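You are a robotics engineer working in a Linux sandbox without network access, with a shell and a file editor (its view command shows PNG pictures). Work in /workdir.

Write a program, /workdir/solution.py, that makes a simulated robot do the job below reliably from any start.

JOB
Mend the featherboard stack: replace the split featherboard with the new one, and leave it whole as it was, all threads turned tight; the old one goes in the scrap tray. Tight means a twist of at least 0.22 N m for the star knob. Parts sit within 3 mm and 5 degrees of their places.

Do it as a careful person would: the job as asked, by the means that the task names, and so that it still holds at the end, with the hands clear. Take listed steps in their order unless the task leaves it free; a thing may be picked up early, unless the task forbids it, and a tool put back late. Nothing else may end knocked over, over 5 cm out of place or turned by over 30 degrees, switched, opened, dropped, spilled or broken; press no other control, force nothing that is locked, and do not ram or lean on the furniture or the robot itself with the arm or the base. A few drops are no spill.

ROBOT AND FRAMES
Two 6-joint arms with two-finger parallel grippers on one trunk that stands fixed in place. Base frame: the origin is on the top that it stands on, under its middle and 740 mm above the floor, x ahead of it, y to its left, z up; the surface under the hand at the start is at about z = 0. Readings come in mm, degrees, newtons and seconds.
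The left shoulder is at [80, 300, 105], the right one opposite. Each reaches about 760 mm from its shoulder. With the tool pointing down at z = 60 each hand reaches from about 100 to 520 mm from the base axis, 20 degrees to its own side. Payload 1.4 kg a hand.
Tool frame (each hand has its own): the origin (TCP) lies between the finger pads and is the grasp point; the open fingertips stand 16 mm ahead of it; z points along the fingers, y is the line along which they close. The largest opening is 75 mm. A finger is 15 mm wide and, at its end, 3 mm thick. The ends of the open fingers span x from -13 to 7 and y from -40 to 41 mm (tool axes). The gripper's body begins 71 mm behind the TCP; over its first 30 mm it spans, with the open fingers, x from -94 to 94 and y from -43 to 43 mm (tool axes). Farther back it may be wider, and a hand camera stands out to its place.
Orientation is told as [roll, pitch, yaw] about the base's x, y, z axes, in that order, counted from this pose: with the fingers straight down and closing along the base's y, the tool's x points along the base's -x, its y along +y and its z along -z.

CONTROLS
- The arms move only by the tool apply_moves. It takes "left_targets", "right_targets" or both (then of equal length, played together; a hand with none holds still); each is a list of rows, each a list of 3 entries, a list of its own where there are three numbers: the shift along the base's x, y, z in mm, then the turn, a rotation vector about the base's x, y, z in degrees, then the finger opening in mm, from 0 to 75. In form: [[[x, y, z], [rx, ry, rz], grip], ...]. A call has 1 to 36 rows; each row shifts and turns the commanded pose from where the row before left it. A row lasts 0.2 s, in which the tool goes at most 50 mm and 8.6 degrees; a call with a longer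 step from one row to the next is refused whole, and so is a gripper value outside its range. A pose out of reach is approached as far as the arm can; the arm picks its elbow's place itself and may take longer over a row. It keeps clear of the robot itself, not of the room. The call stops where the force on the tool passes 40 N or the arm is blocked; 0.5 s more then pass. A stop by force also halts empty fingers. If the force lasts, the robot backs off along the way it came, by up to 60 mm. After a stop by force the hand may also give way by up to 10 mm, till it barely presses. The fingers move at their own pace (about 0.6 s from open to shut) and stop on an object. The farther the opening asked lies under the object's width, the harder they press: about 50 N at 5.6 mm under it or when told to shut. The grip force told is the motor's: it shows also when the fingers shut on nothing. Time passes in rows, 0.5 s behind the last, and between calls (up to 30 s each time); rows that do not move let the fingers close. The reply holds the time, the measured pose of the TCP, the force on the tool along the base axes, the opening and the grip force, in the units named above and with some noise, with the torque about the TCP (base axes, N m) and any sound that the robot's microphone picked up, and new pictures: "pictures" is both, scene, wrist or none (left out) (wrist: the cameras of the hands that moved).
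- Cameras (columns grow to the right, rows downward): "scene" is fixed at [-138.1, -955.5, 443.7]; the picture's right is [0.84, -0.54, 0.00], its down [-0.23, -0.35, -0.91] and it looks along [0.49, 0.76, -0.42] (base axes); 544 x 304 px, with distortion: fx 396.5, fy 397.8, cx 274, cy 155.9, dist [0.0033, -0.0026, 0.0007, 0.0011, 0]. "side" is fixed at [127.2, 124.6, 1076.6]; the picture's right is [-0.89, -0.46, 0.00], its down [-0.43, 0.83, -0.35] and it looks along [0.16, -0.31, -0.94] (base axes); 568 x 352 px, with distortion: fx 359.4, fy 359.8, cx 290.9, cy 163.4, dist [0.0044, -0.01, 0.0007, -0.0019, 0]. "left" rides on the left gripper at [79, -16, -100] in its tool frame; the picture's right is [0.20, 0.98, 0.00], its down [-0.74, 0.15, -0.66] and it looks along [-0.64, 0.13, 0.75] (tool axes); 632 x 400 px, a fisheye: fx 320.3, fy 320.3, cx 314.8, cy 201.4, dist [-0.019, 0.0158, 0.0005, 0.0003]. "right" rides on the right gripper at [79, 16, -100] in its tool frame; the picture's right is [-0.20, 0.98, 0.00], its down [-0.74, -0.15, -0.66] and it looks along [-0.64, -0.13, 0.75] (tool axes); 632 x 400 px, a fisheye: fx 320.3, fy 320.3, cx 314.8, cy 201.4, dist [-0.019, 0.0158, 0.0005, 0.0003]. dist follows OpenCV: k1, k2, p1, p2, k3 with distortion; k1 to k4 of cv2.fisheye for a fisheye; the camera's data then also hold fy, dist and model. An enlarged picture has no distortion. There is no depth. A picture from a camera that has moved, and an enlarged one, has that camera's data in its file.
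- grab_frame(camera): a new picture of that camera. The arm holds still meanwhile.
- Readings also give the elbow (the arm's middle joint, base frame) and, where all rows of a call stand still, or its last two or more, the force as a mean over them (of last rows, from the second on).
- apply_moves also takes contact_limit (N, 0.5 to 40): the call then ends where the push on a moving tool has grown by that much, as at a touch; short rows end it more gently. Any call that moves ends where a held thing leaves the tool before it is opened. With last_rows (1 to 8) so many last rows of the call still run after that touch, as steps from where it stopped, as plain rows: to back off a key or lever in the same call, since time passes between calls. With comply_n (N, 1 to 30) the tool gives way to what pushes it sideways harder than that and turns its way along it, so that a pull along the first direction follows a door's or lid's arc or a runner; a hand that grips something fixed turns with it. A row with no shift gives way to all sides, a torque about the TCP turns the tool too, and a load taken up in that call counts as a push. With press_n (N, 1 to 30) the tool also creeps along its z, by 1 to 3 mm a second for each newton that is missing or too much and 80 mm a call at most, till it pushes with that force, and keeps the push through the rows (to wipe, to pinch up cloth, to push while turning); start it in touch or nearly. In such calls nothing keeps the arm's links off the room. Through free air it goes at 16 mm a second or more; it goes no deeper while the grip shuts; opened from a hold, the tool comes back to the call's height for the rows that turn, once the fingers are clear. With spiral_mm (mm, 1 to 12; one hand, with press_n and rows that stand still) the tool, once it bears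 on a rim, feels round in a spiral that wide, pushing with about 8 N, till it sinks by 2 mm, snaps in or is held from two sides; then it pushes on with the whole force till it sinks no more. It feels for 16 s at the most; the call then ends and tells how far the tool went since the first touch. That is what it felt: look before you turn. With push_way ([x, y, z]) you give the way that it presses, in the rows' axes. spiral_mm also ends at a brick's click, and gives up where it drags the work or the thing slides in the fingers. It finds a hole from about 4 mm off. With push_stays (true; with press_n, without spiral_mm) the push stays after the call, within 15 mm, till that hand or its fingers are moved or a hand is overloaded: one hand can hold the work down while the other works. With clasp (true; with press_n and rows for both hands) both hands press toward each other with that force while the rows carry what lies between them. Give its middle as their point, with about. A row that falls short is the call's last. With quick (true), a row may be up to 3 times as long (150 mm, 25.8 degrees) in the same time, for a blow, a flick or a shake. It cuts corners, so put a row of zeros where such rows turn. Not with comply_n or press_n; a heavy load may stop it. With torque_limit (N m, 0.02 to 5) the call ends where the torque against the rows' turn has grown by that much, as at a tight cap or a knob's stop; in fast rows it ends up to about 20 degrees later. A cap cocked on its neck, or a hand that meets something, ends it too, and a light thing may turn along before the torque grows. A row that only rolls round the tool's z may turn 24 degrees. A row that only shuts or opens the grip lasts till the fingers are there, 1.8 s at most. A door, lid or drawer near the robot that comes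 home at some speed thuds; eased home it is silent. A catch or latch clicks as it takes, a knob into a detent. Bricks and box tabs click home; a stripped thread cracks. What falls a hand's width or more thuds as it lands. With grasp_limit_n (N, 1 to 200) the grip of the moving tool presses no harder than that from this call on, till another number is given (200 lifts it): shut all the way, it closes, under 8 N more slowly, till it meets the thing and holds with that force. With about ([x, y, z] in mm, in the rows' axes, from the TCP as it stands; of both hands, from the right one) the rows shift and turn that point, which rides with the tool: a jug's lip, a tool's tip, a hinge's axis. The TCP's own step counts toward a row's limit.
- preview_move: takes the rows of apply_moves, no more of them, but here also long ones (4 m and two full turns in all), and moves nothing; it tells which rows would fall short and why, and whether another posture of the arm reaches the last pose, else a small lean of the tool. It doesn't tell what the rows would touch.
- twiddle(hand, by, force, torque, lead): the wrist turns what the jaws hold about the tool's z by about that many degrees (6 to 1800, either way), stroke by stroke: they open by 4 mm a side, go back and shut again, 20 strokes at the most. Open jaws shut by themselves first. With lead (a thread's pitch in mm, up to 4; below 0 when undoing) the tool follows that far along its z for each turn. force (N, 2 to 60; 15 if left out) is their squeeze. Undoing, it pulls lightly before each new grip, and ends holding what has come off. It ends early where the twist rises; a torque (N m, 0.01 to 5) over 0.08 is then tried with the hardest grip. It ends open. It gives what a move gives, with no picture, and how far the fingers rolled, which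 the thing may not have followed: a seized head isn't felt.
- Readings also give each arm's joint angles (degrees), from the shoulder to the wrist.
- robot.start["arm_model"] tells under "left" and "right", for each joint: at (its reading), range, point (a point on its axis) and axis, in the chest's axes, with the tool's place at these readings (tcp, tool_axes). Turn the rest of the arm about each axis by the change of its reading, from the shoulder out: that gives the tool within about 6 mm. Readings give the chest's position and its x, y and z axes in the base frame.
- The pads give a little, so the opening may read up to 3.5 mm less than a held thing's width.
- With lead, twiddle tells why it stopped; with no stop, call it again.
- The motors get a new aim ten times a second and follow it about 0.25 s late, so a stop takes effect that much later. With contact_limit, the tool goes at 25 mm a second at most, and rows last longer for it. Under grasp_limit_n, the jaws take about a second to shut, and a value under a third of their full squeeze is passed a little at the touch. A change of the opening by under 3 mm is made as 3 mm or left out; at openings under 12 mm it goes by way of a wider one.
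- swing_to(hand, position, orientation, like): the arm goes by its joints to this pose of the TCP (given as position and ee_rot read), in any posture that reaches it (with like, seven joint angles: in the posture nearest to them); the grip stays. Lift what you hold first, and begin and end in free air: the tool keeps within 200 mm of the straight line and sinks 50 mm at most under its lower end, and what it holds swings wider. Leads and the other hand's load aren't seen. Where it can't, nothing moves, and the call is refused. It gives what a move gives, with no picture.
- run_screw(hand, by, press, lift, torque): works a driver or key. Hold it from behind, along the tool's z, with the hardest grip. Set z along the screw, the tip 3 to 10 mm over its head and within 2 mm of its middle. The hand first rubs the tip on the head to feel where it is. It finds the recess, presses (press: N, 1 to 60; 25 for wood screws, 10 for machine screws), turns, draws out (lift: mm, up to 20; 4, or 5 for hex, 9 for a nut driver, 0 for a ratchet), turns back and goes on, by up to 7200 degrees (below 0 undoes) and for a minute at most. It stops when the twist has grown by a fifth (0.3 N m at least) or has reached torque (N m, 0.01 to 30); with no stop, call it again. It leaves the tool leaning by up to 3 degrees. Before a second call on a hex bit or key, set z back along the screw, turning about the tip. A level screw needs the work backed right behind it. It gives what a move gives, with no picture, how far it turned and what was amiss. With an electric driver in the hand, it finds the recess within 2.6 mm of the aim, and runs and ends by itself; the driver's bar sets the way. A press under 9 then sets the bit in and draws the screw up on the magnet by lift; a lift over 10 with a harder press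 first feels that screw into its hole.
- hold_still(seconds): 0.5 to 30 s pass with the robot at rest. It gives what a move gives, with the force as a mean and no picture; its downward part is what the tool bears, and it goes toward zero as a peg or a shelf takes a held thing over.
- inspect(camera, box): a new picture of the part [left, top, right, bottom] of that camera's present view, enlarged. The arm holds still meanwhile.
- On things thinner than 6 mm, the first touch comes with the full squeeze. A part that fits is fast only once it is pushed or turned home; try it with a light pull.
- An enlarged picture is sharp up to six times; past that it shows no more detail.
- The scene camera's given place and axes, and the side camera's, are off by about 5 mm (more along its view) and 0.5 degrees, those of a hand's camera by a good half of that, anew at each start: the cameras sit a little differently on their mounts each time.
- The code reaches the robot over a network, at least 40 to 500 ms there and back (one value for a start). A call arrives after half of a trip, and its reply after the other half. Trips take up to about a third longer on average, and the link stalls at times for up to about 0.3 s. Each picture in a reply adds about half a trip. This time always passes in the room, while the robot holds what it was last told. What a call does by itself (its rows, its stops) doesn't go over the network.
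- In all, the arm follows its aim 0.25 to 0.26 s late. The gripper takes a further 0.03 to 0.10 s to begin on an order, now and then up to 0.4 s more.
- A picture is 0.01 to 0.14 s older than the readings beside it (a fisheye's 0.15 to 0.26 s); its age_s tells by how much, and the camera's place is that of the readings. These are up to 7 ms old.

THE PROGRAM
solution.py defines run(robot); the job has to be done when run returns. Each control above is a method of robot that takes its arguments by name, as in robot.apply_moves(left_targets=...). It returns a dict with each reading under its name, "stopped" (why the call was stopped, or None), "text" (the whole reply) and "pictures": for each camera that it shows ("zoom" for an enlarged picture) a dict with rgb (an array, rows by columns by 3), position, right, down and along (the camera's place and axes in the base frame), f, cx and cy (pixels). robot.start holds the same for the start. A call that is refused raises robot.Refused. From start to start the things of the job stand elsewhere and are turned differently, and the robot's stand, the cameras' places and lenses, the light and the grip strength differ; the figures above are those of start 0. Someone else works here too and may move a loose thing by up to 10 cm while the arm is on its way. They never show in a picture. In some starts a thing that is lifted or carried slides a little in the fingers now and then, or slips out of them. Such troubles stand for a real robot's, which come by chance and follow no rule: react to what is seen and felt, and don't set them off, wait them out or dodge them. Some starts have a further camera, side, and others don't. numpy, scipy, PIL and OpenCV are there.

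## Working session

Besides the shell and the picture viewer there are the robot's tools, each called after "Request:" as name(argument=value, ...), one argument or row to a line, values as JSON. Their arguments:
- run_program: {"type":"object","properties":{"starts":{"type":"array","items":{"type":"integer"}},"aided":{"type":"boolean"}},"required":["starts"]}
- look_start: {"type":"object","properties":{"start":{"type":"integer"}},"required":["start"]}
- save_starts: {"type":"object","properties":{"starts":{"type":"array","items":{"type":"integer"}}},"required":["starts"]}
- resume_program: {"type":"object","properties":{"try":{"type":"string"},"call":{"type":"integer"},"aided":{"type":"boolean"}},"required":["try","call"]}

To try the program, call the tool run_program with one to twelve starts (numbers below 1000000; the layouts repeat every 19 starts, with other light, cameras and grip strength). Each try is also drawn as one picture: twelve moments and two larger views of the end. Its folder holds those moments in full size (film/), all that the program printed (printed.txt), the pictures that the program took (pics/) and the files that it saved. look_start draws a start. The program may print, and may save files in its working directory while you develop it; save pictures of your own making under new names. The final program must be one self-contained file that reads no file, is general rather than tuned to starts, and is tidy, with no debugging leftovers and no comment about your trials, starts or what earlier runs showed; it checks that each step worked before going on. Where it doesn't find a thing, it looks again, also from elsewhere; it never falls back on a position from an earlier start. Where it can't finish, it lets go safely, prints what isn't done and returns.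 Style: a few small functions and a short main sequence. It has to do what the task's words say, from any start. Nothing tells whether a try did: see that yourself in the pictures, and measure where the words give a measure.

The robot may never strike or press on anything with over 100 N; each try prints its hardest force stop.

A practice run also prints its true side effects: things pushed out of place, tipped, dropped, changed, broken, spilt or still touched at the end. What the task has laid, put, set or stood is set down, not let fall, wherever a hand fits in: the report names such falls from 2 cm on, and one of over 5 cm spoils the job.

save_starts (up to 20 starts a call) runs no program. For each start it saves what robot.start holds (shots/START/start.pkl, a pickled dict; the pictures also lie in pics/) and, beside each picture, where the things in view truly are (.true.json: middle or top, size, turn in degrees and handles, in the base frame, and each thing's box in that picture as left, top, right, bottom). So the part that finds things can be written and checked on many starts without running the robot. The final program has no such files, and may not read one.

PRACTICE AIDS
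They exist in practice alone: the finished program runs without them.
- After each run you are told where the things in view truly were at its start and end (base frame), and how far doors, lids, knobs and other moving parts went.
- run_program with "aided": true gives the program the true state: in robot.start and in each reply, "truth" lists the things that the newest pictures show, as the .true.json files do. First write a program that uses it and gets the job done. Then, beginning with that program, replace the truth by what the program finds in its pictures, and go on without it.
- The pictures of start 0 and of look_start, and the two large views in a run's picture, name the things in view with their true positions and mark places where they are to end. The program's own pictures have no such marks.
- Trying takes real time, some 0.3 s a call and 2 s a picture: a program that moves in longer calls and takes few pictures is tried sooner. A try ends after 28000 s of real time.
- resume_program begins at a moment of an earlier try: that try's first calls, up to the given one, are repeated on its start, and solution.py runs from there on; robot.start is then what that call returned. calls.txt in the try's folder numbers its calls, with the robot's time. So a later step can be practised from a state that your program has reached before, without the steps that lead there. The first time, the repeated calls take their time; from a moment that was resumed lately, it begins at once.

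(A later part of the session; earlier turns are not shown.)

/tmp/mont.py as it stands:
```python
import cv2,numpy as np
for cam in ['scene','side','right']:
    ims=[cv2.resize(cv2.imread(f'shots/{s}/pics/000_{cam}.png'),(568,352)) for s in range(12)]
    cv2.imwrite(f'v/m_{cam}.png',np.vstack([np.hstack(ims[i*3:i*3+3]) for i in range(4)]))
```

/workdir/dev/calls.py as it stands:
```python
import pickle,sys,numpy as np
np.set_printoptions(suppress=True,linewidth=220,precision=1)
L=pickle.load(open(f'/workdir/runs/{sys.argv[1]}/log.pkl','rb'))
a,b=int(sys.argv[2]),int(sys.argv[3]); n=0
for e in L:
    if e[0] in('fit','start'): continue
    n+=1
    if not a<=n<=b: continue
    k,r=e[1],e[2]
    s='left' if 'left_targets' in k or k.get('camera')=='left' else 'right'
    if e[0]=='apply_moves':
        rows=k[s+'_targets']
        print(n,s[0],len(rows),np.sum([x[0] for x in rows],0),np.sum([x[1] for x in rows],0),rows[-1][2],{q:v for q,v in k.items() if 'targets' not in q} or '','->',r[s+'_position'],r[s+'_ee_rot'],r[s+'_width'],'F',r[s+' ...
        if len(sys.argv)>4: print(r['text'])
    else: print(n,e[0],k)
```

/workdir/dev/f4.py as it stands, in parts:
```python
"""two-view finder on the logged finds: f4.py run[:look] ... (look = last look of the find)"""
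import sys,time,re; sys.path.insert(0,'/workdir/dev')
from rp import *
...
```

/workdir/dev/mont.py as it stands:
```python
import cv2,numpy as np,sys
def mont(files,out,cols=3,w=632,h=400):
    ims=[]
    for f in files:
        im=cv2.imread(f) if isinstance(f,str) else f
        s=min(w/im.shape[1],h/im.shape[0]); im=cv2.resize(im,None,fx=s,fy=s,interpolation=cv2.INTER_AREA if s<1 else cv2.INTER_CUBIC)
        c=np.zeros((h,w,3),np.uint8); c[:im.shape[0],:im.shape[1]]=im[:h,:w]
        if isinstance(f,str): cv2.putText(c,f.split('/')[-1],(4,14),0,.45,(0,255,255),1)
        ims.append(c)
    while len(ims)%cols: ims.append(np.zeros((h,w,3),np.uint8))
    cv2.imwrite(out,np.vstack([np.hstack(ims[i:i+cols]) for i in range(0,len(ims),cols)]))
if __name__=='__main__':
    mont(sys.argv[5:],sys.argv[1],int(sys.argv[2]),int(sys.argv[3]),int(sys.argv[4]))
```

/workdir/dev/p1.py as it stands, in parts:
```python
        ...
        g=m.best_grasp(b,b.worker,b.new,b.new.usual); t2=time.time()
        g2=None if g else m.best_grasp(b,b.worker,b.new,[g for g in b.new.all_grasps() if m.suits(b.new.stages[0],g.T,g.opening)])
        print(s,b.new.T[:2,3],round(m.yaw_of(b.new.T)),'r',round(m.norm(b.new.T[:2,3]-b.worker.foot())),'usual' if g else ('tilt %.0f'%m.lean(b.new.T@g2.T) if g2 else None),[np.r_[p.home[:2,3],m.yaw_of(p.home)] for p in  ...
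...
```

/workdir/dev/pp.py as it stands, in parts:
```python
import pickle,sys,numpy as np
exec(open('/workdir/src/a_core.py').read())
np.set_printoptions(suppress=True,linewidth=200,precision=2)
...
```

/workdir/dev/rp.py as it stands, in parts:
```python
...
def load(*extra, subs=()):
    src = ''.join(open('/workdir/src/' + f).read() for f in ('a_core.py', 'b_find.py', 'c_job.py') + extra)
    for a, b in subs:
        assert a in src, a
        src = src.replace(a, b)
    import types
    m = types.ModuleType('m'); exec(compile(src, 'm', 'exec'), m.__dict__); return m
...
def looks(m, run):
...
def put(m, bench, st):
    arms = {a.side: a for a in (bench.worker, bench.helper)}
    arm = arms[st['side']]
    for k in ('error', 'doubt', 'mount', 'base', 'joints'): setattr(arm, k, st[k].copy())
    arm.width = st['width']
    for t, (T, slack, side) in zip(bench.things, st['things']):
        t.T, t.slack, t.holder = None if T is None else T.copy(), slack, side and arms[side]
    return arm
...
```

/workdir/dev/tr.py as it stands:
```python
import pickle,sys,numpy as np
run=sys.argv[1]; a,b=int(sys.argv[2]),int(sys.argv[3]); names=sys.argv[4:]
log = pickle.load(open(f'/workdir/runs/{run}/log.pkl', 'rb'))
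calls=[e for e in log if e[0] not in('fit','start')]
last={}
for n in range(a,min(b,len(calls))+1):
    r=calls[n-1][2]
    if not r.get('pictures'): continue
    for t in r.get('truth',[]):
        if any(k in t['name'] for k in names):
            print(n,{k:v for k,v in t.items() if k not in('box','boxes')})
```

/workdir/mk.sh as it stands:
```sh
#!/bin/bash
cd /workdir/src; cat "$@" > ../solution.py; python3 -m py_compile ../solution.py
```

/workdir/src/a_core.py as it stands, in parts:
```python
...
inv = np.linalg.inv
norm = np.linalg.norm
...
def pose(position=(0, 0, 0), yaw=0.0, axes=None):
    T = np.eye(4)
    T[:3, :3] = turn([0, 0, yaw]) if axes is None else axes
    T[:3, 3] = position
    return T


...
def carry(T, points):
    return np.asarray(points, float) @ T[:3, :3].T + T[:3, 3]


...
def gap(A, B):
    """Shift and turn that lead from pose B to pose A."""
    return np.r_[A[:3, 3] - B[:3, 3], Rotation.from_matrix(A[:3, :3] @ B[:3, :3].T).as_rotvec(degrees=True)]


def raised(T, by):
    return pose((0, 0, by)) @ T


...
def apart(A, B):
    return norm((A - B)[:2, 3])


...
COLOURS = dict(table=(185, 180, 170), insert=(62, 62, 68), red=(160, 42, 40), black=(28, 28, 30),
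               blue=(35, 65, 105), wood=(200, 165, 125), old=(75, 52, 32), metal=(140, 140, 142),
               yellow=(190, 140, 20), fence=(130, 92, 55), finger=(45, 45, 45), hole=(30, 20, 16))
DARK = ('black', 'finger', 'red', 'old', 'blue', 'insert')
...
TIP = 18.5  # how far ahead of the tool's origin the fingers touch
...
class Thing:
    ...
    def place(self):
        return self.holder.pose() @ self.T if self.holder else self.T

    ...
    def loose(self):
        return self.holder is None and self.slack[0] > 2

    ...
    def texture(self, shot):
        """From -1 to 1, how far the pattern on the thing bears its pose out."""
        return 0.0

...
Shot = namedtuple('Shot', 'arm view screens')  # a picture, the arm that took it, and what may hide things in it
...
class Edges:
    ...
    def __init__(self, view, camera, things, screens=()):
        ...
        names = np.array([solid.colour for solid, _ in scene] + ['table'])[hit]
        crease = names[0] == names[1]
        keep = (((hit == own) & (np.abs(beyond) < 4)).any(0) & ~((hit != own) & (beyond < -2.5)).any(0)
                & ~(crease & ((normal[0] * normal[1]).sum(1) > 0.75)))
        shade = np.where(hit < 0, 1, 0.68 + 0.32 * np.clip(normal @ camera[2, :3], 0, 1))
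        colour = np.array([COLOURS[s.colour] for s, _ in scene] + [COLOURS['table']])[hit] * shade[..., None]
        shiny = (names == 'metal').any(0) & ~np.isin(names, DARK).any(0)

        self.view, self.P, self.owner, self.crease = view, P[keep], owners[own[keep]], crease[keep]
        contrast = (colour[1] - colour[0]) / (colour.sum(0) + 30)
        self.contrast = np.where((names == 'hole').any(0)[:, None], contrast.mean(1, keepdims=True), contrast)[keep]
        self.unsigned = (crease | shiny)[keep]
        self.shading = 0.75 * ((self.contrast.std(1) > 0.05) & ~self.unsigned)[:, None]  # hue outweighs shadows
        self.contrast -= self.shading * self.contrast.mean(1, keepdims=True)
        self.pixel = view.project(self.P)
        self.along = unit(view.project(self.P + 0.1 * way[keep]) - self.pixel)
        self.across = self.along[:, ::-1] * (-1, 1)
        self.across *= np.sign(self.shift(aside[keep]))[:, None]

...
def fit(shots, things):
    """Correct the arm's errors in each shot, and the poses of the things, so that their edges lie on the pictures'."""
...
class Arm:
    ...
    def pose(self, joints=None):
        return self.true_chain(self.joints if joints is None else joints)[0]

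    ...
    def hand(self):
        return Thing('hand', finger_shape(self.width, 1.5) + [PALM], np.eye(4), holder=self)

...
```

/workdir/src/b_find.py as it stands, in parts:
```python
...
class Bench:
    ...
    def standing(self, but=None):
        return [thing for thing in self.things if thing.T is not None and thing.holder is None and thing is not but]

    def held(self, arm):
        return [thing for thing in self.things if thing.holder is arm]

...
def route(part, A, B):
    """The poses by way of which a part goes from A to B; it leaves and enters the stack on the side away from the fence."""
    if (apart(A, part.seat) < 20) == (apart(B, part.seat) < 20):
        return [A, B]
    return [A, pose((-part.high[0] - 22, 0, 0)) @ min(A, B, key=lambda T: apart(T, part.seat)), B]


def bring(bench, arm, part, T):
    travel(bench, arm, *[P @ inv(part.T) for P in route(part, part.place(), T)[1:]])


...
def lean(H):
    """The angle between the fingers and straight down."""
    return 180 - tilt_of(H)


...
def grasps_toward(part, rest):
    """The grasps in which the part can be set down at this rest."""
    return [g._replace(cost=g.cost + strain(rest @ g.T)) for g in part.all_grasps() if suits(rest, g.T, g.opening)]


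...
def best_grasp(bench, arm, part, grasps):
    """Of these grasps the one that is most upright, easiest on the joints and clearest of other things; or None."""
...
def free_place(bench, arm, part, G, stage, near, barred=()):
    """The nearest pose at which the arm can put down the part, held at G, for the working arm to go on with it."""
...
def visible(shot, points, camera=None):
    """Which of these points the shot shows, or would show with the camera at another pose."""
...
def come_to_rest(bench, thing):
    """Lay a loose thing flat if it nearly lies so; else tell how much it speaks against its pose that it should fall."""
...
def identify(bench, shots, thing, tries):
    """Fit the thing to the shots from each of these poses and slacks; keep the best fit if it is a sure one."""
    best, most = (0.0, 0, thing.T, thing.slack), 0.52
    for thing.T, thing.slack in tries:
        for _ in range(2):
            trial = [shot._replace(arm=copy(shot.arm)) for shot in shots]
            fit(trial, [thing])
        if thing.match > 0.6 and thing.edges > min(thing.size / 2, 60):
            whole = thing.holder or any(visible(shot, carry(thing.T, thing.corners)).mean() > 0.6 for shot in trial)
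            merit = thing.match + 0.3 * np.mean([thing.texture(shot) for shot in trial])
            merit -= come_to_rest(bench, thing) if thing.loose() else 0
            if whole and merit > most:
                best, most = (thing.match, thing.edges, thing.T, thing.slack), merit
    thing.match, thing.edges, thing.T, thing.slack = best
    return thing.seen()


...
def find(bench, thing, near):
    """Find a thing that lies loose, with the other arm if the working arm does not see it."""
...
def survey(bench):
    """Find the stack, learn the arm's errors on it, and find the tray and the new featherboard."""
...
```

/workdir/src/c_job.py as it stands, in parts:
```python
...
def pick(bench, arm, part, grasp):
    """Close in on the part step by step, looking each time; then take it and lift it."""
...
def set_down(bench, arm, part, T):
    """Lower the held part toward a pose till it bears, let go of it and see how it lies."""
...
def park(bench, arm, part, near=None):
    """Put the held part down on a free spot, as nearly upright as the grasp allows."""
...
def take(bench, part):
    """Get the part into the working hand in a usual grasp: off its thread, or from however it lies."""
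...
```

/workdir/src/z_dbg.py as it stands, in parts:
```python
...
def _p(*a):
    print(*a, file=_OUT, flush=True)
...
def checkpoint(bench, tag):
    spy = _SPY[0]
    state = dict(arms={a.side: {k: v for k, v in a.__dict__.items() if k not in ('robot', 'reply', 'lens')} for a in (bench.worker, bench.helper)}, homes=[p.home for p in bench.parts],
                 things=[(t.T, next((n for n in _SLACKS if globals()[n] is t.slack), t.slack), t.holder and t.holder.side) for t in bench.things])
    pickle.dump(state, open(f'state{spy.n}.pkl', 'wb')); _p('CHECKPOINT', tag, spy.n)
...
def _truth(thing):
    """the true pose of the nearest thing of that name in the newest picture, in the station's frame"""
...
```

```bash
cd /workdir; python3 - <<'EOF'
p='src/a_core.py'; s=open(p).read()
def rep(a,b):
    global s
    assert s.count(a)==1,(s.count(a),a)
    s=s.replace(a,b)
rep("blue=(35, 65, 105), wood=(200, 165, 125), old=(75, 52, 32)","blue=(50, 80, 122), wood=(200, 165, 125), old=(100, 76, 54)")
rep("fence=(130, 92, 55)","fence=(150, 119, 86)")
rep('''        self.view, self.P, self.owner, self.crease = view, P[keep], owners[own[keep]], crease[keep]
        contrast = (colour[1] - colour[0]) / (colour.sum(0) + 30)
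''','''        contrast = (colour[1] - colour[0]) / (colour.sum(0) + 30)
        crease |= norm(contrast, axis=1) < 0.1
        self.view, self.P, self.owner, self.crease = view, P[keep], owners[own[keep]], crease[keep]
''')
open(p,'w').write(s)
p='src/b_find.py'; s=open(p).read()
rep('''        if thing.match > 0.6 and thing.edges > min(thing.size / 2, 60):
            whole = thing.holder or any(visible(shot, carry(thing.T, thing.corners)).mean() > 0.6 for shot in trial)
            merit = thing.match + 0.3 * np.mean([thing.texture(shot) for shot in trial])
            merit -= come_to_rest(bench, thing) if thing.loose() else 0
''','''        thing.match += 0.25 * np.mean([thing.texture(shot) for shot in trial])
        if thing.match > 0.6 and thing.edges > min(thing.size / 2, 60):
            whole = thing.holder or any(visible(shot, carry(thing.T, thing.corners)).mean() > 0.6 for shot in trial)
            merit = thing.match - (come_to_rest(bench, thing) if thing.loose() else 0)
''')
open(p,'w').write(s)
EOF
cat > dev/r7.py <<'EOF'
"""regression of the ordinary looks: matches per thing, new against logged poses"""
import sys; sys.path.insert(0,'/workdir/dev')
from rp import *
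from collections import defaultdict
subs=[("blue=(50, 80, 122), wood=(200, 165, 125), old=(100, 76, 54)","blue=(35, 65, 105), wood=(200, 165, 125), old=(75, 52, 32)"),("fence=(150, 119, 86)","fence=(130, 92, 55)"),("        crease |= norm(contrast, axis=1) < 0.1\n","")] if sys.argv[1]=='old' else []
m=load(subs=subs); acc=defaultdict(list); sh=[]
for run in sys.argv[2:]:
    for bench,e,view in looks(m,run):
        arm=put(m,bench,e['post']); P=arm.pose(); arm=put(m,bench,e['pre']); arm.doubt=arm.doubt+np.diag(np.r_[[.15]*6,.2,.2,.2]**2)
        things=bench.standing()+bench.held(arm); m.fit([m.Shot(arm,view,[arm.hand()])],things); sh.append(m.norm(m.gap(arm.pose(),P)[:3]))
        for t in things:
            if t.edges>=30: acc[t.name].append(t.match)
print(sys.argv[1],'shift',np.percentile(sh,(50,90,100)).round(2),' '.join(f'{k[:6]} {np.mean(v):.2f}/{np.percentile(v,5):.2f}' for k,v in acc.items()))
EOF
(python3 dev/r7.py old 025_start32 025_start28 026_start36 > /tmp/a.txt 2>&1 &); python3 dev/r7.py new 025_start32 025_start28 026_start36; sleep 3; cat /tmp/a.txt; (python3 dev/f4.py 026_start39:86:60:89:103:112:119:129:140 > /tmp/a.txt 2>&1 &); python3 dev/f4.py 026_start31:100:112:171 026_start35:64:70 026_start39:66:98:298 2>&1 | cut -c1-200; sleep 8; cut -c1-200 /tmp/a.txt
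```

```text
new shift [0.12 0.43 2.25] statio 0.77/0.51 red fe 0.91/0.77 clamp  0.89/0.68 star k 0.85/0.54 split  0.78/0.48 spacer 0.95/0.85 scrap  0.79/0.50 new fe 0.88/0.75
old shift [0.11 0.43 2.18] statio 0.77/0.50 red fe 0.91/0.77 clamp  0.89/0.68 star k 0.84/0.54 split  0.79/0.49 spacer 0.95/0.85 scrap  0.79/0.46 new fe 0.88/0.74
27 193 star k 15 0.91>0.92/121 [-140.  215.   13.] tilt 180   | old (-139 214 14) tilt 179  | true  (-139 214 13 yaw -32 tilt 180) (-112 -180 13 yaw 149 tilt 0)  3+10s
37 28 clamp  8 0.67>0.69/101 [-54. -50.  12.] tilt 90   | old (-56 -45 35) tilt 73  | true  (-53 -50 12 yaw -13 tilt 90)  9+6s
37 49 split  13 0.79>0.78/410 [  -1. -118.   11.] tilt 4 P 0.55 0.64 | old (-1 -118 10) tilt 4  | true  (-1 -118 11 yaw -1 tilt 4)  7+12s
37 55 split  13 0.74>0.74/311 [  -1. -118.   11.] tilt 4 P 0.58 0.59 | old (-1 -118 11) tilt 4  | true  (-1 -117 11 yaw 11 tilt 3)  8+10s
37 83 red fe 13 0.76>0.78/99 [66. 26.  5.] tilt 179 P 0.18 0.42 | old (64 25 7) tilt 180  | true  (65 26 17 yaw 0 tilt 159)  6+10s
37 88 red fe 9 0.93>0.90/84 [66. 50. 17.] tilt 159 P 0.80 0.80 | old (66 51 18) tilt 23  | true  (65 52 17 yaw 0 tilt 159)  7+6s
37 91 red fe 13 0.94>0.94/226 [64. 38. 17.] tilt 158 P 0.55 0.76 | old (64 38 17) tilt 158  | true  (64 38 17 yaw 2 tilt 158)  6+11s
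37 94 red fe 10 0.95>0.94/179 [64. 38. 17.] tilt 157 P 0.75 0.67 | old (64 37 16) tilt 158  | true  (64 38 17 yaw 3 tilt 158)  7+9s
37 100 red fe 9 0.94>0.94/119 [64. 37. 18.] tilt 158 P 0.74 0.78 | old (64 36 14) tilt 179  | true  (64 37 17 yaw 4 tilt 158)  6+8s
37 103 red fe 13 0.95>0.95/214 [62. 36. 17.] tilt 156 P 0.47 0.76 | old (62 35 17) tilt 156  | true  (62 36 18 yaw 6 tilt 156)  6+8s
37 108 red fe 9 0.93>0.93/158 [65. 64. 16.] tilt 159 P 0.75 0.80 | old (66 62 25) tilt 160  | true  (65 64 17 yaw 1 tilt 159)  5+6s
37 111 red fe 9 0.96>0.96/161 [60. 48. 18.] tilt 156 P 0.72 0.80 | old (60 47 20) tilt 25  | true  (59 48 18 yaw 1 tilt 156)  5+6s
37 114 red fe 13 0.98>0.98/236 [64. 37. 17.] tilt 157 P 0.64 0.64 | old (64 36 15) tilt 158  | true  (63 37 18 yaw 3 tilt 157)  5+7s
31 100 split  13 1.09>1.09/364 [  50. -108.    7.] tilt 0  0.69 0.61 | old (48 -107 8) tilt 174  | true  (50 -108 7 yaw 179 tilt 0)  2+5s
31 112 split  13 1.10>1.10/391 [ 51. -83.   7.] tilt 0  0.70 0.69 | old (50 -82 7) tilt 180  | true  (51 -83 7 yaw -180 tilt 0)  2+4s
31 171 split  10 0.96>0.96/393 [ -18. -145.   23.] tilt 19 P 0.60 0.67 | old (-18 -145 24) tilt 20  | true  (-19 -144 24 yaw 124 tilt 18)  2+3s
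35 64 split  9 0.90>0.93/136 [56.  5. 11.] tilt 175 P 0.66 0.65 | old (56 6 7) tilt 180  | true  (56 5 10 yaw 8 tilt 174)  2+3s
35 70 split  13 0.90>0.92/168 [57. -9. 10.] tilt 175 P 0.65 0.69 | old (57 -9 7) tilt 0  | true  (57 -9 10 yaw 7 tilt 175)  3+4s
39 66 split  13 1.11>1.11/152 [  48. -103.    7.] tilt 180  0.68 0.71 | old (48 -103 7) tilt 0  | true  (49 -103 7 yaw -5 tilt 180)  3+4s
39 98 split  13 1.10>1.10/217 [ 51. -72.   7.] tilt 180  0.70 0.66 | old (50 -71 7) tilt 180  | true  (51 -72 7 yaw -3 tilt 180)  3+5s
39 298 red fe 13 1.08>1.08/364 [ 28. 105.  10.] tilt 9 P 0.58 0.79 | old (27 104 10) tilt 9  | true  (28 105 11 yaw 71 tilt 7)  2+5s
39 60 split  15 0.67>1.01/162 [  53. -111.    7.] tilt 180  0.61 0.60 | old (53 -111 7) tilt 0  | true  (53 -111 7 yaw -6 tilt 180)  2+5s
39 86 split  13 1.11>1.10/217 [ 50. -85.   7.] tilt 180  0.65 0.67 | old (50 -84 7) tilt 180  | true  (50 -85 7 yaw -4 tilt 180)  2+4s
39 89 split  13 1.08>1.07/218 [ 50. -80.   7.] tilt 180  0.68 0.69 | old (50 -79 7) tilt 180  | true  (51 -79 7 yaw -4 tilt 180)  2+4s
39 103 split  13 1.11>1.08/191 [ 51. -78.   7.] tilt 180  0.68 0.68 | old (50 -78 7) tilt 180  | true  (51 -78 7 yaw -4 tilt 180)  3+4s
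39 112 split  13 1.05>1.04/214 [ 50. -86.   7.] tilt 180  0.65 0.65 | old (50 -86 7) tilt 0  | true  (50 -86 7 yaw -5 tilt 180)  3+4s
39 119 split  10 0.96>0.95/142 [ 52. -78.   7.] tilt 180  0.63 0.63 | old (52 -77 7) tilt 0  | true  (51 -77 7 yaw -5 tilt 180)  3+3s
39 129 split  9 0.96>0.93/189 [ 50. -87.   7.] tilt 180  0.71 0.64 | old (50 -87 7) tilt 0  | true  (50 -87 7 yaw -8 tilt 180)  2+4s
39 140 split  13 1.06>1.03/199 [ 50. -91.   7.] tilt 180  0.65 0.70 | old (49 -91 7) tilt 180  | true  (50 -91 7 yaw -9 tilt 180)  2+5s
```

```bash
cd /workdir; pkill -f f4.py; sed -i 's/\[g for g in b.new.all_grasps() if m.suits(b.new.stages\[0\],g.T,g.opening)\]/m.grasps_toward(b.new,b.new.stages[0])/' dev/p1.py; ls shots | tr '\n' ' '; python3 dev/p1.py 95 96 97 98 99 100 101 102 103 104 105 106 107 108 109 110 111 112 113 2>&1 | sed 's/array//g; s/  */ /g' | cut -c1-170
```

```text
0 1 10 11 12 13 14 15 16 17 18 2 3 4 5 6 7 8 9 Traceback (most recent call last):
 File "/workdir/dev/p1.py", line 27, in <module>
 b=setup(s); t=time.time()
 File "/workdir/dev/p1.py", line 8, in setup
 start=pickle.load(open(f'/workdir/shots/{s}/start.pkl','rb'))
 ~~~~^^^^^^^^^^^^^^^^^^^^^^^^^^^^^^^^^^^^^^
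FileNotFoundError: [Errno 2] No such file or directory: '/workdir/shots/95/start.pkl'
```

View /workdir/v/a.png

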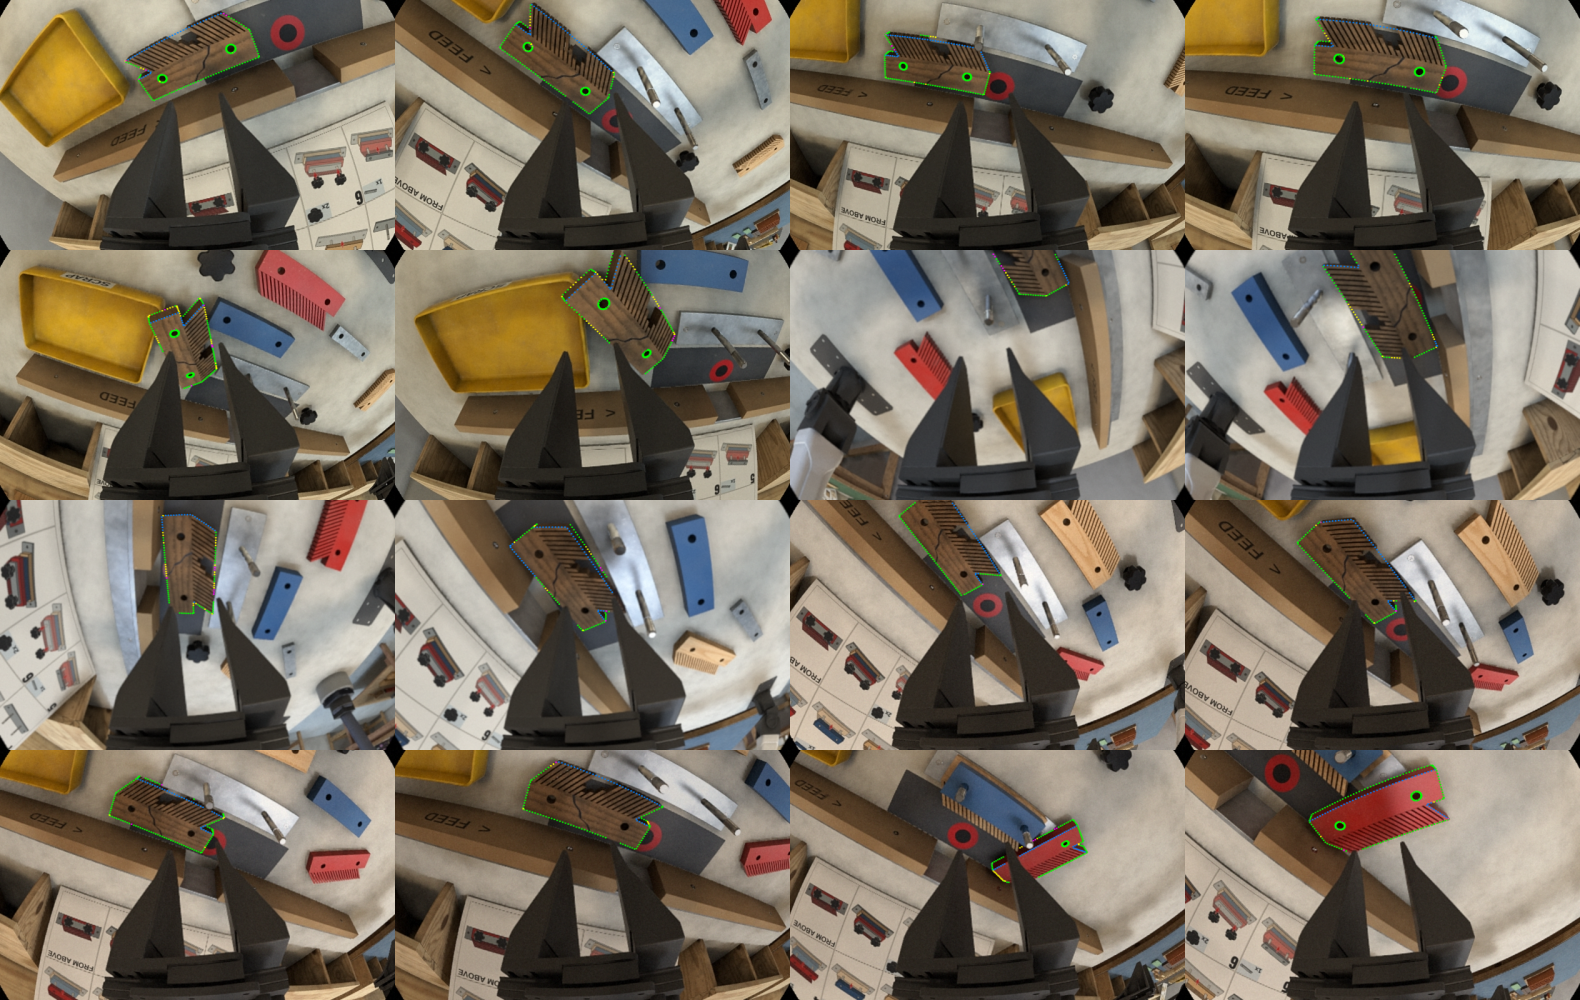

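```bash
cd /workdir; python3 dev/p1.py $(seq 0 18) 2>&1 | sed 's/array//g; s/  */ /g; s/[.,]//g' | cut -c1-150
```

```text
0 [-23 194] 87 r 361 usual [([-110 -30 0]) ([-160 120 30]) ([-110 -180 0]) ([-130 220 0]) ([ 40 -130 0])] 05 00 00
1 [-82 -13] -171 r 211 usual [([-70 140 0]) ([ 0 210 30]) ([-140 -110 30]) ([-140 70 0]) ([ 40 -130 0])] 06 00 00
2 [-121 53] 153 r 228 usual [([-120 -120 0]) ([-20 190 0]) ([-90 200 0]) ([-140 150 0]) ([ 40 -130 0])] 04 00 00
3 [-165 67] -22 r 171 usual [([-120 -120 0]) ([ 0 140 90]) ([-130 200 30]) ([ 0 220 0]) ([ 40 -130 0])] 04 01 00
4 [-29 198] -135 r 361 usual [([-110 -20 0]) ([-140 -170 0]) ([-140 120 30]) ([-110 170 0]) ([ 40 -130 0])] 05 00 00
5 [-104 213] 33 r 323 usual [([-130 -30 0]) ([ 0 210 30]) ([-160 110 30]) ([ -90 -130 -30]) ([ 40 -130 0])] 04 00 00
6 [-63 175] 64 r 357 usual [([-130 -10 0]) ([-150 -170 -30]) ([-160 130 30]) ([ 30 130 0]) ([ 40 -130 0])] 03 00 00
7 [-65 207] -99 r 342 usual [([-130 0 0]) ([-140 -150 0]) ([-160 140 30]) ([ 20 130 0]) ([ 40 -130 0])] 03 00 00
8 [-142 271] 17 r 309 usual [([-130 -40 0]) ([ 0 190 30]) ([-110 -190 0]) ([-140 70 30]) ([ 40 -130 0])] 04 00 00
9 [-63 185] 174 r 327 usual [([-120 -40 0]) ([-140 -190 0]) ([-150 100 30]) ([ 0 130 0]) ([ 40 -130 0])] 04 00 00
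10 [-141 129] -76 r 273 usual [([-110 -130 0]) ([-20 190 0]) ([-100 250 0]) ([-140 -20 0]) ([ 40 -130 0])] 04 00 00
11 [-23 273] -133 r 419 usual [([-110 0 0]) ([-140 -150 0]) ([-130 140 30]) ([ 40 130 0]) ([ 40 -130 0])] 04 00 00
12 [-89 305] -88 r 365 usual [([-120 -60 0]) ([-140 -210 0]) ([-150 90 0]) ([ 0 130 0]) ([ 40 -130 0])] 04 00 00
13 [-137 200] -102 r 293 usual [([-120 -100 0]) ([ 0 190 30]) ([-160 40 -150]) ([-90 250 0]) ([ 40 -130 0])] 04 00 00
14 [-80 219] 170 r 342 usual [([-130 -20 0]) ([-140 -170 0]) ([ 10 180 30]) ([-140 90 0]) ([ 40 -130 0])] 04 00 00
15 [ 31 280] 175 r 498 tilt 15 [([-110 0 0]) ([-120 150 0]) ([-110 -150 0]) ([-100 250 0]) ([ 40 -130 0])] 04 01 05
16 [-78 192] 42 r 322 usual [([-130 -10 0]) ([-140 -160 0]) ([ 20 200 30]) ([-140 100 0]) ([ 40 -130 0])] 04 00 00
17 [-78 298] 78 r 408 usual [([-130 0 0]) ([-140 -150 0]) ([-160 140 30]) ([ 10 130 0]) ([ 40 -130 0])] 04 00 00
18 [-151 101] 124 r 205 usual [([-120 -120 0]) ([ 0 170 60]) ([-160 -220 30]) ([-110 190 0]) ([ 40 -130 0])] 05 00 00
```

View /workdir/v/a.png

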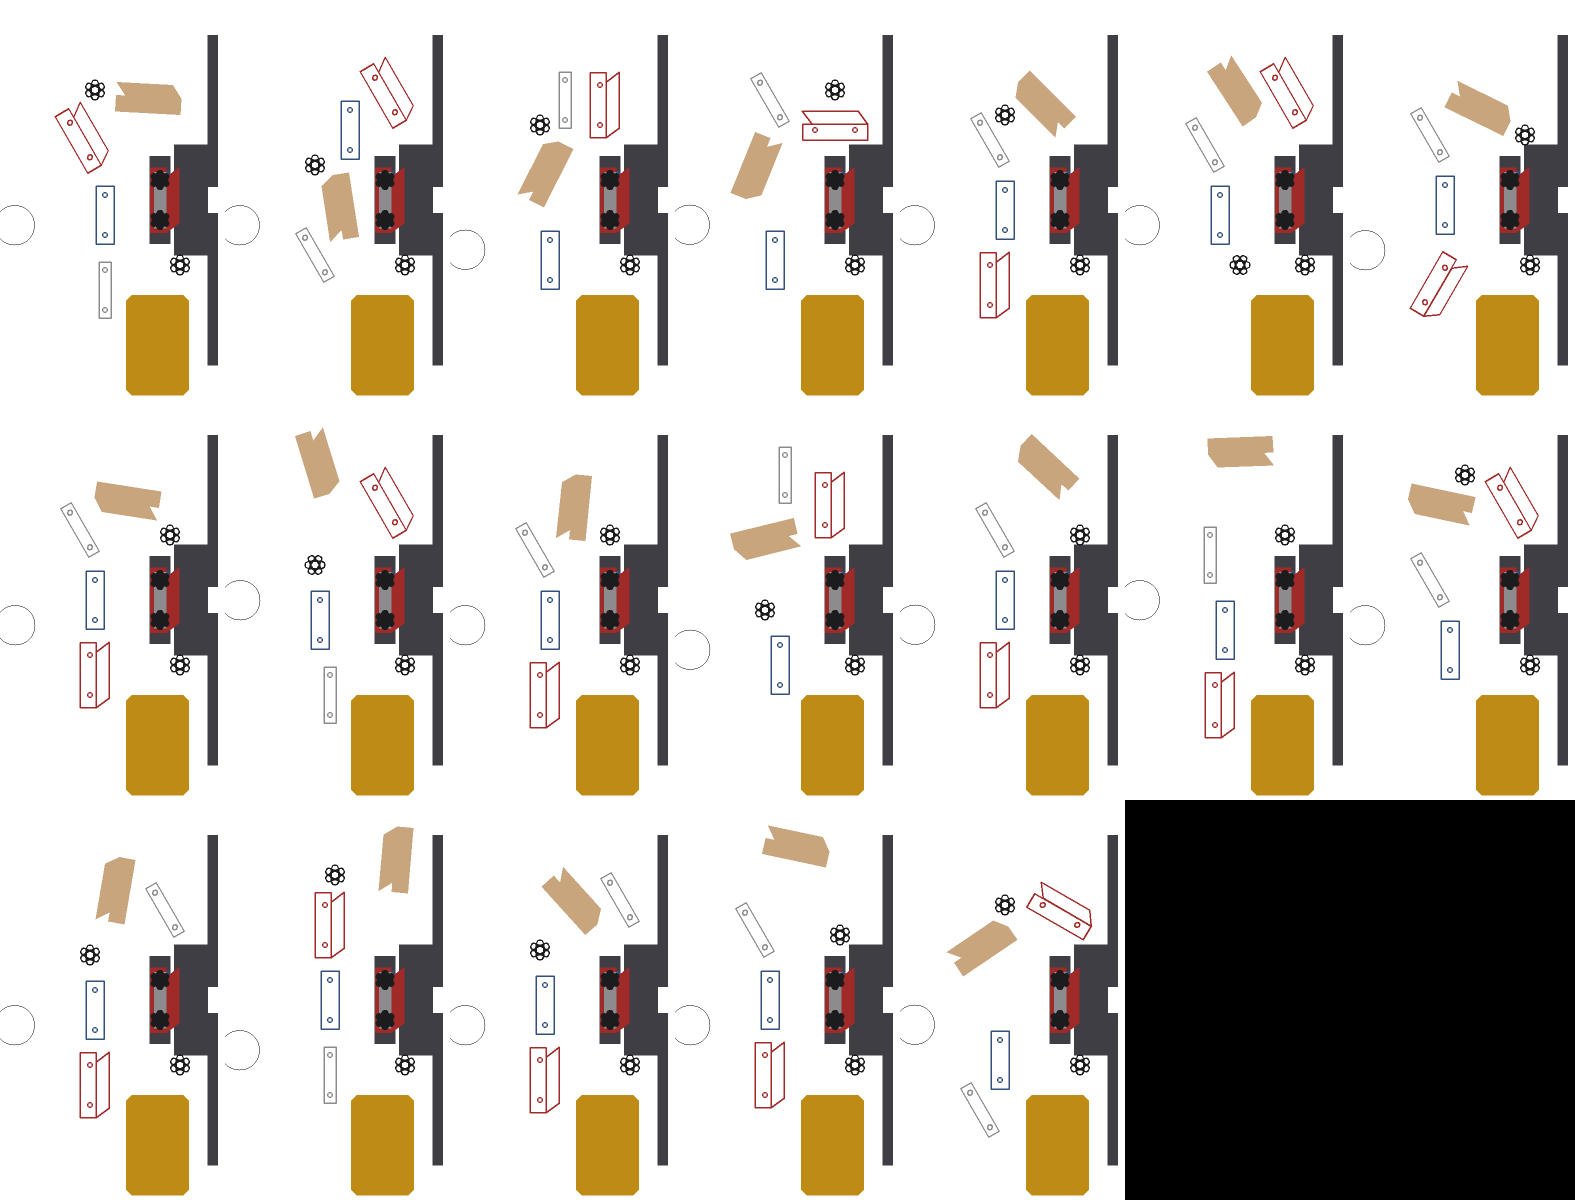

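```bash
cd /workdir; python3 - <<'EOF'
p='src/b_find.py'; s=open(p).read()
a='''    """The poses by way of which a part goes from A to B; it leaves and enters the stack on the side away from the fence."""
    if (apart(A, part.seat) < 20) == (apart(B, part.seat) < 20):'''
b='''    """The poses by which a part goes from A to B; a long one leaves and enters the stack on the side away from the fence."""
    if isinstance(part, Knob) or (apart(A, part.seat) < 20) == (apart(B, part.seat) < 20):'''
assert a in s; open(p,'w').write(s.replace(a,b))
p='src/z_dbg.py'; s=open(p).read()
s+='''
_CAP = [5]
class _Abort(Exception): pass
_TROUBLES = [0]
_print = print
def print(*a, **k):
    if 'file' not in k and str(a[0]).startswith('Trying again'):
        _TROUBLES[0] += 1
        if _TROUBLES[0] > _CAP[0]: raise _Abort()
        return
    _print(*a, **k)
_move0 = move
def move(bench, part, deliver, done):
    _TROUBLES[0] = 0
    _move0(bench, part, deliver, done)
_run1 = run
def run(robot):
    try: _run1(robot)
    except _Abort: print('ABORTED'); _p('ABORTED')
'''
open(p,'w').write(s)
EOF
cat > src/x14.py <<'EOF'


def put_at(bench, arm, part, stage):
    grasp = best_grasp(bench, arm, part, grasps_toward(part, part.stages[stage]))
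    near = part.T
    _p('PUT', stage, grasp and (round(lean(part.T @ grasp.T)), round(lean(part.stages[stage] @ grasp.T)), grasp.opening, (grasp.T[:3, 3] + TIP * grasp.T[:3, 2]).round()))
    pick(bench, arm, part, grasp)
    T = free_place(bench, arm, part, inv(part.T), stage, near)
    bring(bench, arm, part, raised(T, 25))
    set_down(bench, arm, part, T)
def mend(bench):
    survey(bench)
    arm, part = bench.worker, bench.new
    checkpoint(bench, 'survey')
    put_at(bench, arm, part, 1)
    put_at(bench, arm, part, 2)
    checkpoint(bench, 'flipped')
    find(bench, part, part.T)
    take(bench, part)
    park(bench, arm, part, part.place())
    _p('END', _truth(part))
EOF
./mk.sh a_core.py b_find.py c_job.py z_dbg.py x14.py
```

```text
(no output)
```

Request:
run_program(
  starts=[5,10],
  aided=true,
)

```text
start 5: the program crashed; ended at 96 s after 46 calls; force stops 0; side effects: none; picture: runs/029_start5/film.png
truly, at the start (base frame, mm): new featherboard middle [254.0, -32.0, 7.0], turned -57.0 degrees; spacer block middle [350.0, -250.0, 29.0], turned -90.0 degrees; red featherboard middle [359.0, -250.0, 45.0], turned -90.0 degrees; clamp bar middle [350.0, -250.0, 56.0], turned -90.0 degrees; star knob middle [350.0, -210.0, 73.0], turned -90.0 degrees; star knob middle [350.0, -290.0, 73.0], turned -90.0 degrees; split featherboard middle [359.0, -250.0, 13.0], turned -90.0 degrees; scrap tray top [345.0, -540.0, 4.0], turned -90.0 degrees; scrap tray middle [345.0, -540.0, 16.0], turned -90.0 degrees; leaflet middle [685.0, -232.0, 133.0], turned -86.0 degrees
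truly, at the end (base frame, mm): new featherboard middle [296.0, -44.0, 7.0], turned -8.0 degrees; spacer block middle [350.0, -250.0, 29.0], turned -90.0 degrees; red featherboard middle [359.0, -250.0, 45.0], turned -90.0 degrees; clamp bar middle [350.0, -250.0, 56.0], turned -90.0 degrees; star knob middle [350.0, -210.0, 73.0], turned -90.0 degrees; star knob middle [350.0, -290.0, 73.0], turned -90.0 degrees; split featherboard middle [359.0, -250.0, 13.0], turned -90.0 degrees; scrap tray top [345.0, -540.0, 4.0], turned -90.0 degrees; leaflet middle [685.0, -232.0, 133.0], turned -86.0 degrees
Traceback (most recent call last):
  File "solution.py", line 1837, in run
    try: _run1(robot)
         ~~~~~^^^^^^^
  File "solution.py", line 1789, in run
    _run(_SPY[0])
    ~~~~^^^^^^^^^
  File "solution.py", line 1693, in run
    mend(bench)
    ~~~~^^^^^^^
  File "solution.py", line 1854, in mend
    put_at(bench, arm, part, 2)
    ~~~~~~^^^^^^^^^^^^^^^^^^^^^
  File "solution.py", line 1845, in put_at
    pick(bench, arm, part, grasp)
    ~~~~^^^^^^^^^^^^^^^^^^^^^^^^^
  File "solution.py", line 1754, in g
    r = f(*a, **k)
  File "solution.py", line 1299, in pick
    part.width = grasp.width
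                 ^^^^^^^^^^^
AttributeError: 'NoneType' object has no attribute 'width'

start 10: the program crashed; ended at 76 s after 42 calls; force stops 0; side effects: feather knob0 is still touched; picture: runs/029_start10/film.png
truly, at the start (base frame, mm): new featherboard middle [211.0, -80.0, 7.0], turned -166.0 degrees; spacer block middle [350.0, -200.0, 29.0], turned -90.0 degrees; red featherboard middle [359.0, -200.0, 45.0], turned -90.0 degrees; clamp bar middle [350.0, -200.0, 56.0], turned -90.0 degrees; star knob middle [350.0, -160.0, 73.0], turned -90.0 degrees; star knob middle [350.0, -240.0, 73.0], turned -90.0 degrees; split featherboard middle [359.0, -200.0, 13.0], turned -90.0 degrees; scrap tray top [345.0, -490.0, 4.0], turned -90.0 degrees; scrap tray middle [345.0, -490.0, 16.0], turned -90.0 degrees; leaflet middle [663.0, -190.0, 133.0], turned -81.0 degrees
truly, at the end (base frame, mm): new featherboard middle [212.0, -79.0, 65.0], turned 30.0 degrees; spacer block middle [350.0, -200.0, 29.0], turned -90.0 degrees; red featherboard middle [359.0, -200.0, 45.0], turned -90.0 degrees; clamp bar middle [350.0, -200.0, 56.0], turned -90.0 degrees; star knob middle [350.0, -160.0, 73.0], turned -90.0 degrees; star knob middle [350.0, -240.0, 73.0], turned -90.0 degrees; split featherboard middle [359.0, -200.0, 13.0], turned -90.0 degrees; scrap tray top [345.0, -490.0, 4.0], turned -90.0 degrees; scrap tray middle [345.0, -490.0, 16.0], turned -90.0 degrees; leaflet middle [663.0, -190.0, 133.0], turned -81.0 degrees
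Traceback (most recent call last):
  File "solution.py", line 1837, in run
    try: _run1(robot)
         ~~~~~^^^^^^^
  File "solution.py", line 1789, in run
    _run(_SPY[0])
    ~~~~^^^^^^^^^
  File "solution.py", line 1693, in run
    mend(bench)
    ~~~~^^^^^^^
  File "solution.py", line 1854, in mend
    put_at(bench, arm, part, 2)
    ~~~~~~^^^^^^^^^^^^^^^^^^^^^
  File "solution.py", line 1845, in put_at
    pick(bench, arm, part, grasp)
    ~~~~^^^^^^^^^^^^^^^^^^^^^^^^^
  File "solution.py", line 1754, in g
    r = f(*a, **k)
  File "solution.py", line 1299, in pick
    part.width = grasp.width
                 ^^^^^^^^^^^
AttributeError: 'NoneType' object has no attribute 'width'
```

```bash
cd /workdir; python3 dev/lg.py 029_start5 19 99 lia | cut -c1-190; python3 dev/lg.py 029_start10 19 99 lia| cut -c1-190 | tail -9
```

```text
  look 8 c19 r (-79 191 139 -26 0 0) [st 0.88/288] [tray 0.68/44 (0 1 0 3)] [old 0.74/43] [sp 0.87/15] [red 0.83/35] [knob 0.73/22]
  identify new 1x9 True 0.62/85 (-86 218 14 180 0 -148) tilt 180 L8
  identify new 1x4 False 0.00/0 (-86 218 14 180 0 -148)   TRUE (-96 218 7 yaw 33 tilt 0) L8
  look 9 c21 r (-113 234 100 -17 0 0) [st 0.98/111] [tray 0.60/30 (-2 2 0 2)]
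  look 10 c23 r (-114 235 100 53 0 0) [st 0.89/228] [old 0.68/73] [sp 0.97/30] [red 0.95/40]
  identify new 2x12 True 1.09/407 (-105 214 0 0 0 33) tilt 0 L10
  identify new 2x4 True 1.10/395 (-105 214 4 1 1 33) tilt 1 PROPPED L10
< find mid (-98 219 11) tilt 1 TRUE (-96 218 7 yaw 33 tilt 0) c23 L10
CHECKPOINT survey 23 L10
PUT 1 (46, 45, 75, array([ 9., 20.,  6.])) L10
> pick new (-105 214 4 1 1 33) c23 L10
  look 11 c25 r (-84 199 52 122 -45 1) [new 0.82/160 (0 3 -1 -1)]
  look 12 c28 r (-91 213 38 122 -46 1) [new 0.96/137]
  look 13 c30 r (-99 223 28 122 -46 1) [new 0.89/101]
  look 14 c33 r (-104 227 57 121 -46 2) [*new 0.70/69]
> set_down new (-112 209 88 -89 0 90) c34 L14
  look 15 c35 r (-130 218 81 179 44 0) [*new 0.72/68]
  look 16 c40 r (-150 221 85 -179 47 1) [new 0.45/157]
> locate new (-108 213 65 -90 0 90) c40 L16
> find new  c40 L16
  look 17 c42 r (-82 196 139 160 0 0)
  identify new 1x9 False 0.00/0 None   TRUE (-54 206 7 yaw 82 tilt 0) L17
  look 18 c44 r (-49 178 104 154 0 -1) [st 0.78/23]
  look 19 c46 r (-52 224 99 84 0 0) [st 0.96/115]
  identify new 2x12 True 1.07/342 (-55 197 0 0 0 83) tilt 0 L19
  identify new 2x4 True 1.07/342 (-55 197 0 0 0 83) tilt 0 L19
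< find mid (-54 206 7) tilt 0 TRUE (-54 206 7 yaw 82 tilt 0) c46 L19
< locate mid (-54 206 7) tilt 0 TRUE (-54 206 7 yaw 82 tilt 0) c46 L19
< set_down mid (-54 206 7) tilt 0 TRUE (-54 206 7 yaw 82 tilt 0) c46 L19
PUT 2 None L19
> pick new (-55 197 0 0 0 83) c46 L19
  look 12 c29 r (-166 113 35 15 -45 0) [st 0.80/129] [old 1.00/46] [new 0.97/88] [sp 1.00/37] [red 1.00/22]
  look 13 c32 r (-154 114 24 14 -45 0) [st 0.84/113] [old 1.00/38] [new 0.92/64] [sp 1.00/27]
  look 14 c35 r (-152 114 58 15 -44 -1) [st 0.89/100] [old 0.98/46] [sp 1.00/51] [red 1.00/51] [knob 0.69/16 (0 0 -2 -1)] [*new 0.95/55]
> set_down new (-142 129 89 -89 0 -150) c36 L14
  look 15 c37 r (-140 109 102 -60 44 0) [*new 0.79/56]
  look 16 c42 r (-126 89 104 -59 47 1) [new 0.75/131 (2 2 0 0)]
< set_down mid (-142 122 65) tilt 90 TRUE (-138 121 65 yaw 120 tilt 90) c42 L16
PUT 2 None L16
> pick new (-138 133 65 -90 0 -150) c42 L16
```

View /workdir/runs/029_start10/film.png

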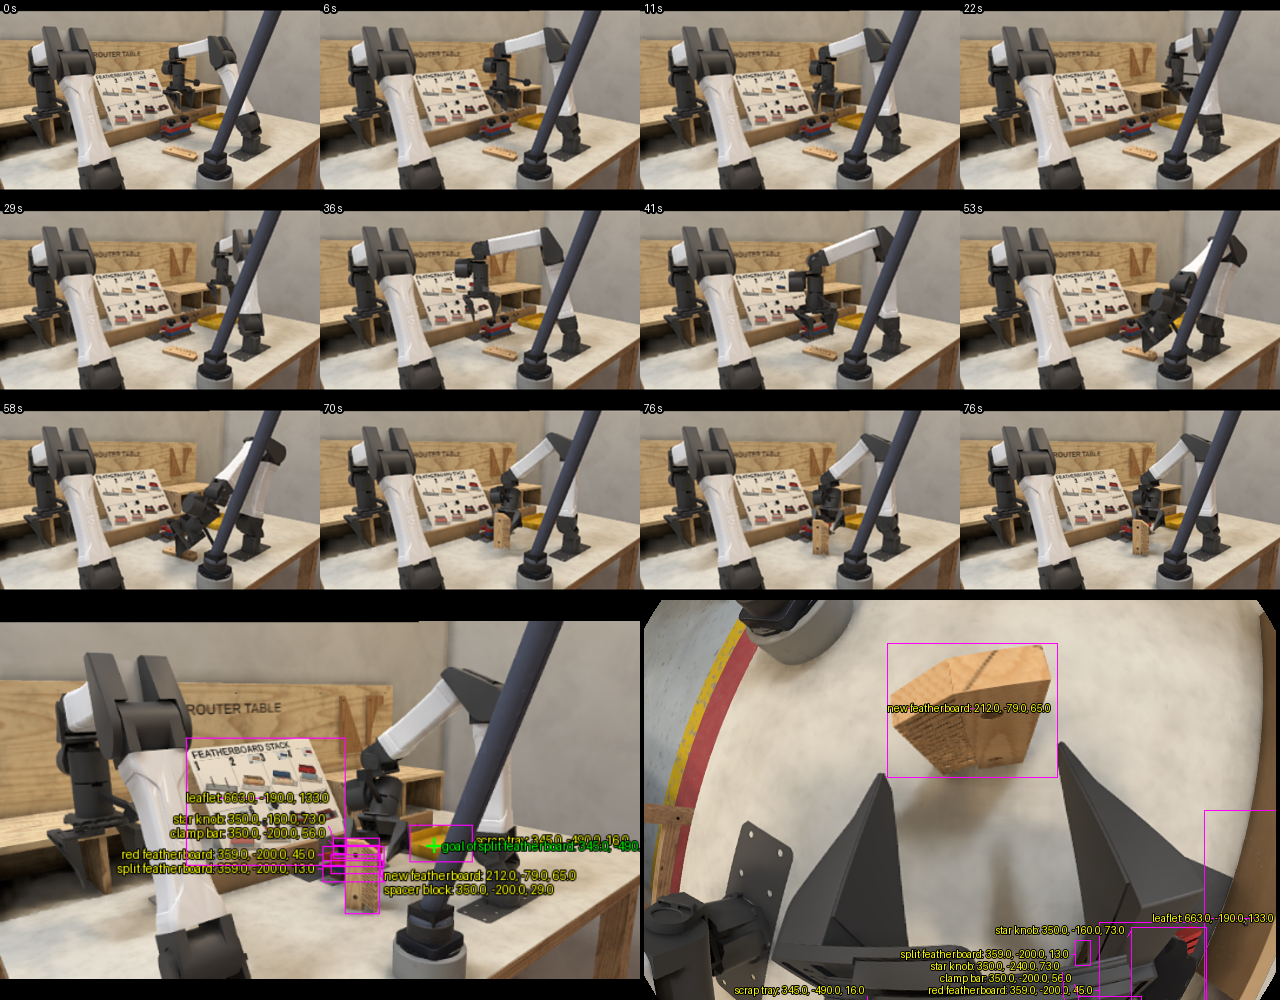

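```bash
cd /workdir; python3 dev/mont.py 2>/dev/null; python3 - <<'EOF'
import sys; sys.path.insert(0,'dev')
from mont import mont; import cv2
mont([cv2.imread(f'runs/029_start{s}/look{n:03d}.jpg') for s,n in ((5,14),(5,15),(5,16),(10,14),(10,15),(10,16))],'v/a.png',3,400,400)
EOF
python3 dev/calls.py 029_start5 35 41 | cut -c1-220; python3 dev/tr.py 029_start5 35 42 new | cut -c1-200
```

```text
35 inspect {'camera': 'right', 'box': [160, 0, 470, 310]}
36 r 2 [ 1.3 -0.  -7.7] [-0.3 -0.4  0.5] 0.0  -> [219.7, -27.9, 71.6] [1.4, 44.4, -178.4] 57.2 F [-0.2, 0.3, -0.3] Tz -0.01 77.1 
37 r 7 [  1.   -0.1 -20.1] [-0.  -0.2  0.1] 0.0  -> [223.5, -24.8, 60.9] [-0.2, 46.1, -179.6] 57.2 F [-0.1, -1.1, 2.9] Tz 0.0 79.3 
38 r 4 [1.8 3.1 8.5] [ 1.2 -1.2 -0.2] 74.0  -> [223.9, -24.8, 61.2] [-0.1, 46.3, -179.6] 74.1 F [0.2, -0.3, 0.0] Tz -0.02 81.1 
39 r 4 [-25.4  -0.1  24.4] [ 0. -0.  0.] 74.0  -> [199.5, -25.2, 83.4] [0.3, 46.5, -179.3] 74.1 F [-0.1, 0.2, -0.1] Tz 0.0 82.8 
40 inspect {'camera': 'right', 'box': [160, 0, 470, 310]}
41 r 14 [ 70.3 -24.3  54. ] [  8.1  45.2 -19.4] 74.0  -> [269.4, -49.3, 136.8] [-0.4, 0.5, 160.7] 74.1 F [1.3, 0.4, -1.0] Tz 0.0 87.5 
35 {'name': 'new featherboard', 'centre': [227.0, -32.0, 84.0], 'size': [130.0, 58.0, 14.0], 'yaw': 96.0, 'tilt': 90, 'foot_top_z': [18.0, 149.0]}
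40 {'name': 'new featherboard', 'centre': [234.0, -29.0, 65.0], 'size': [130.0, 58.0, 14.0], 'yaw': -90.0, 'tilt': 90, 'foot_top_z': [0.0, 130.0]}
42 {'name': 'new featherboard', 'centre': [296.0, -44.0, 7.0], 'size': [130.0, 58.0, 14.0], 'yaw': -8.0, 'tilt': 0, 'foot_top_z': [0.0, 14.0]}
```

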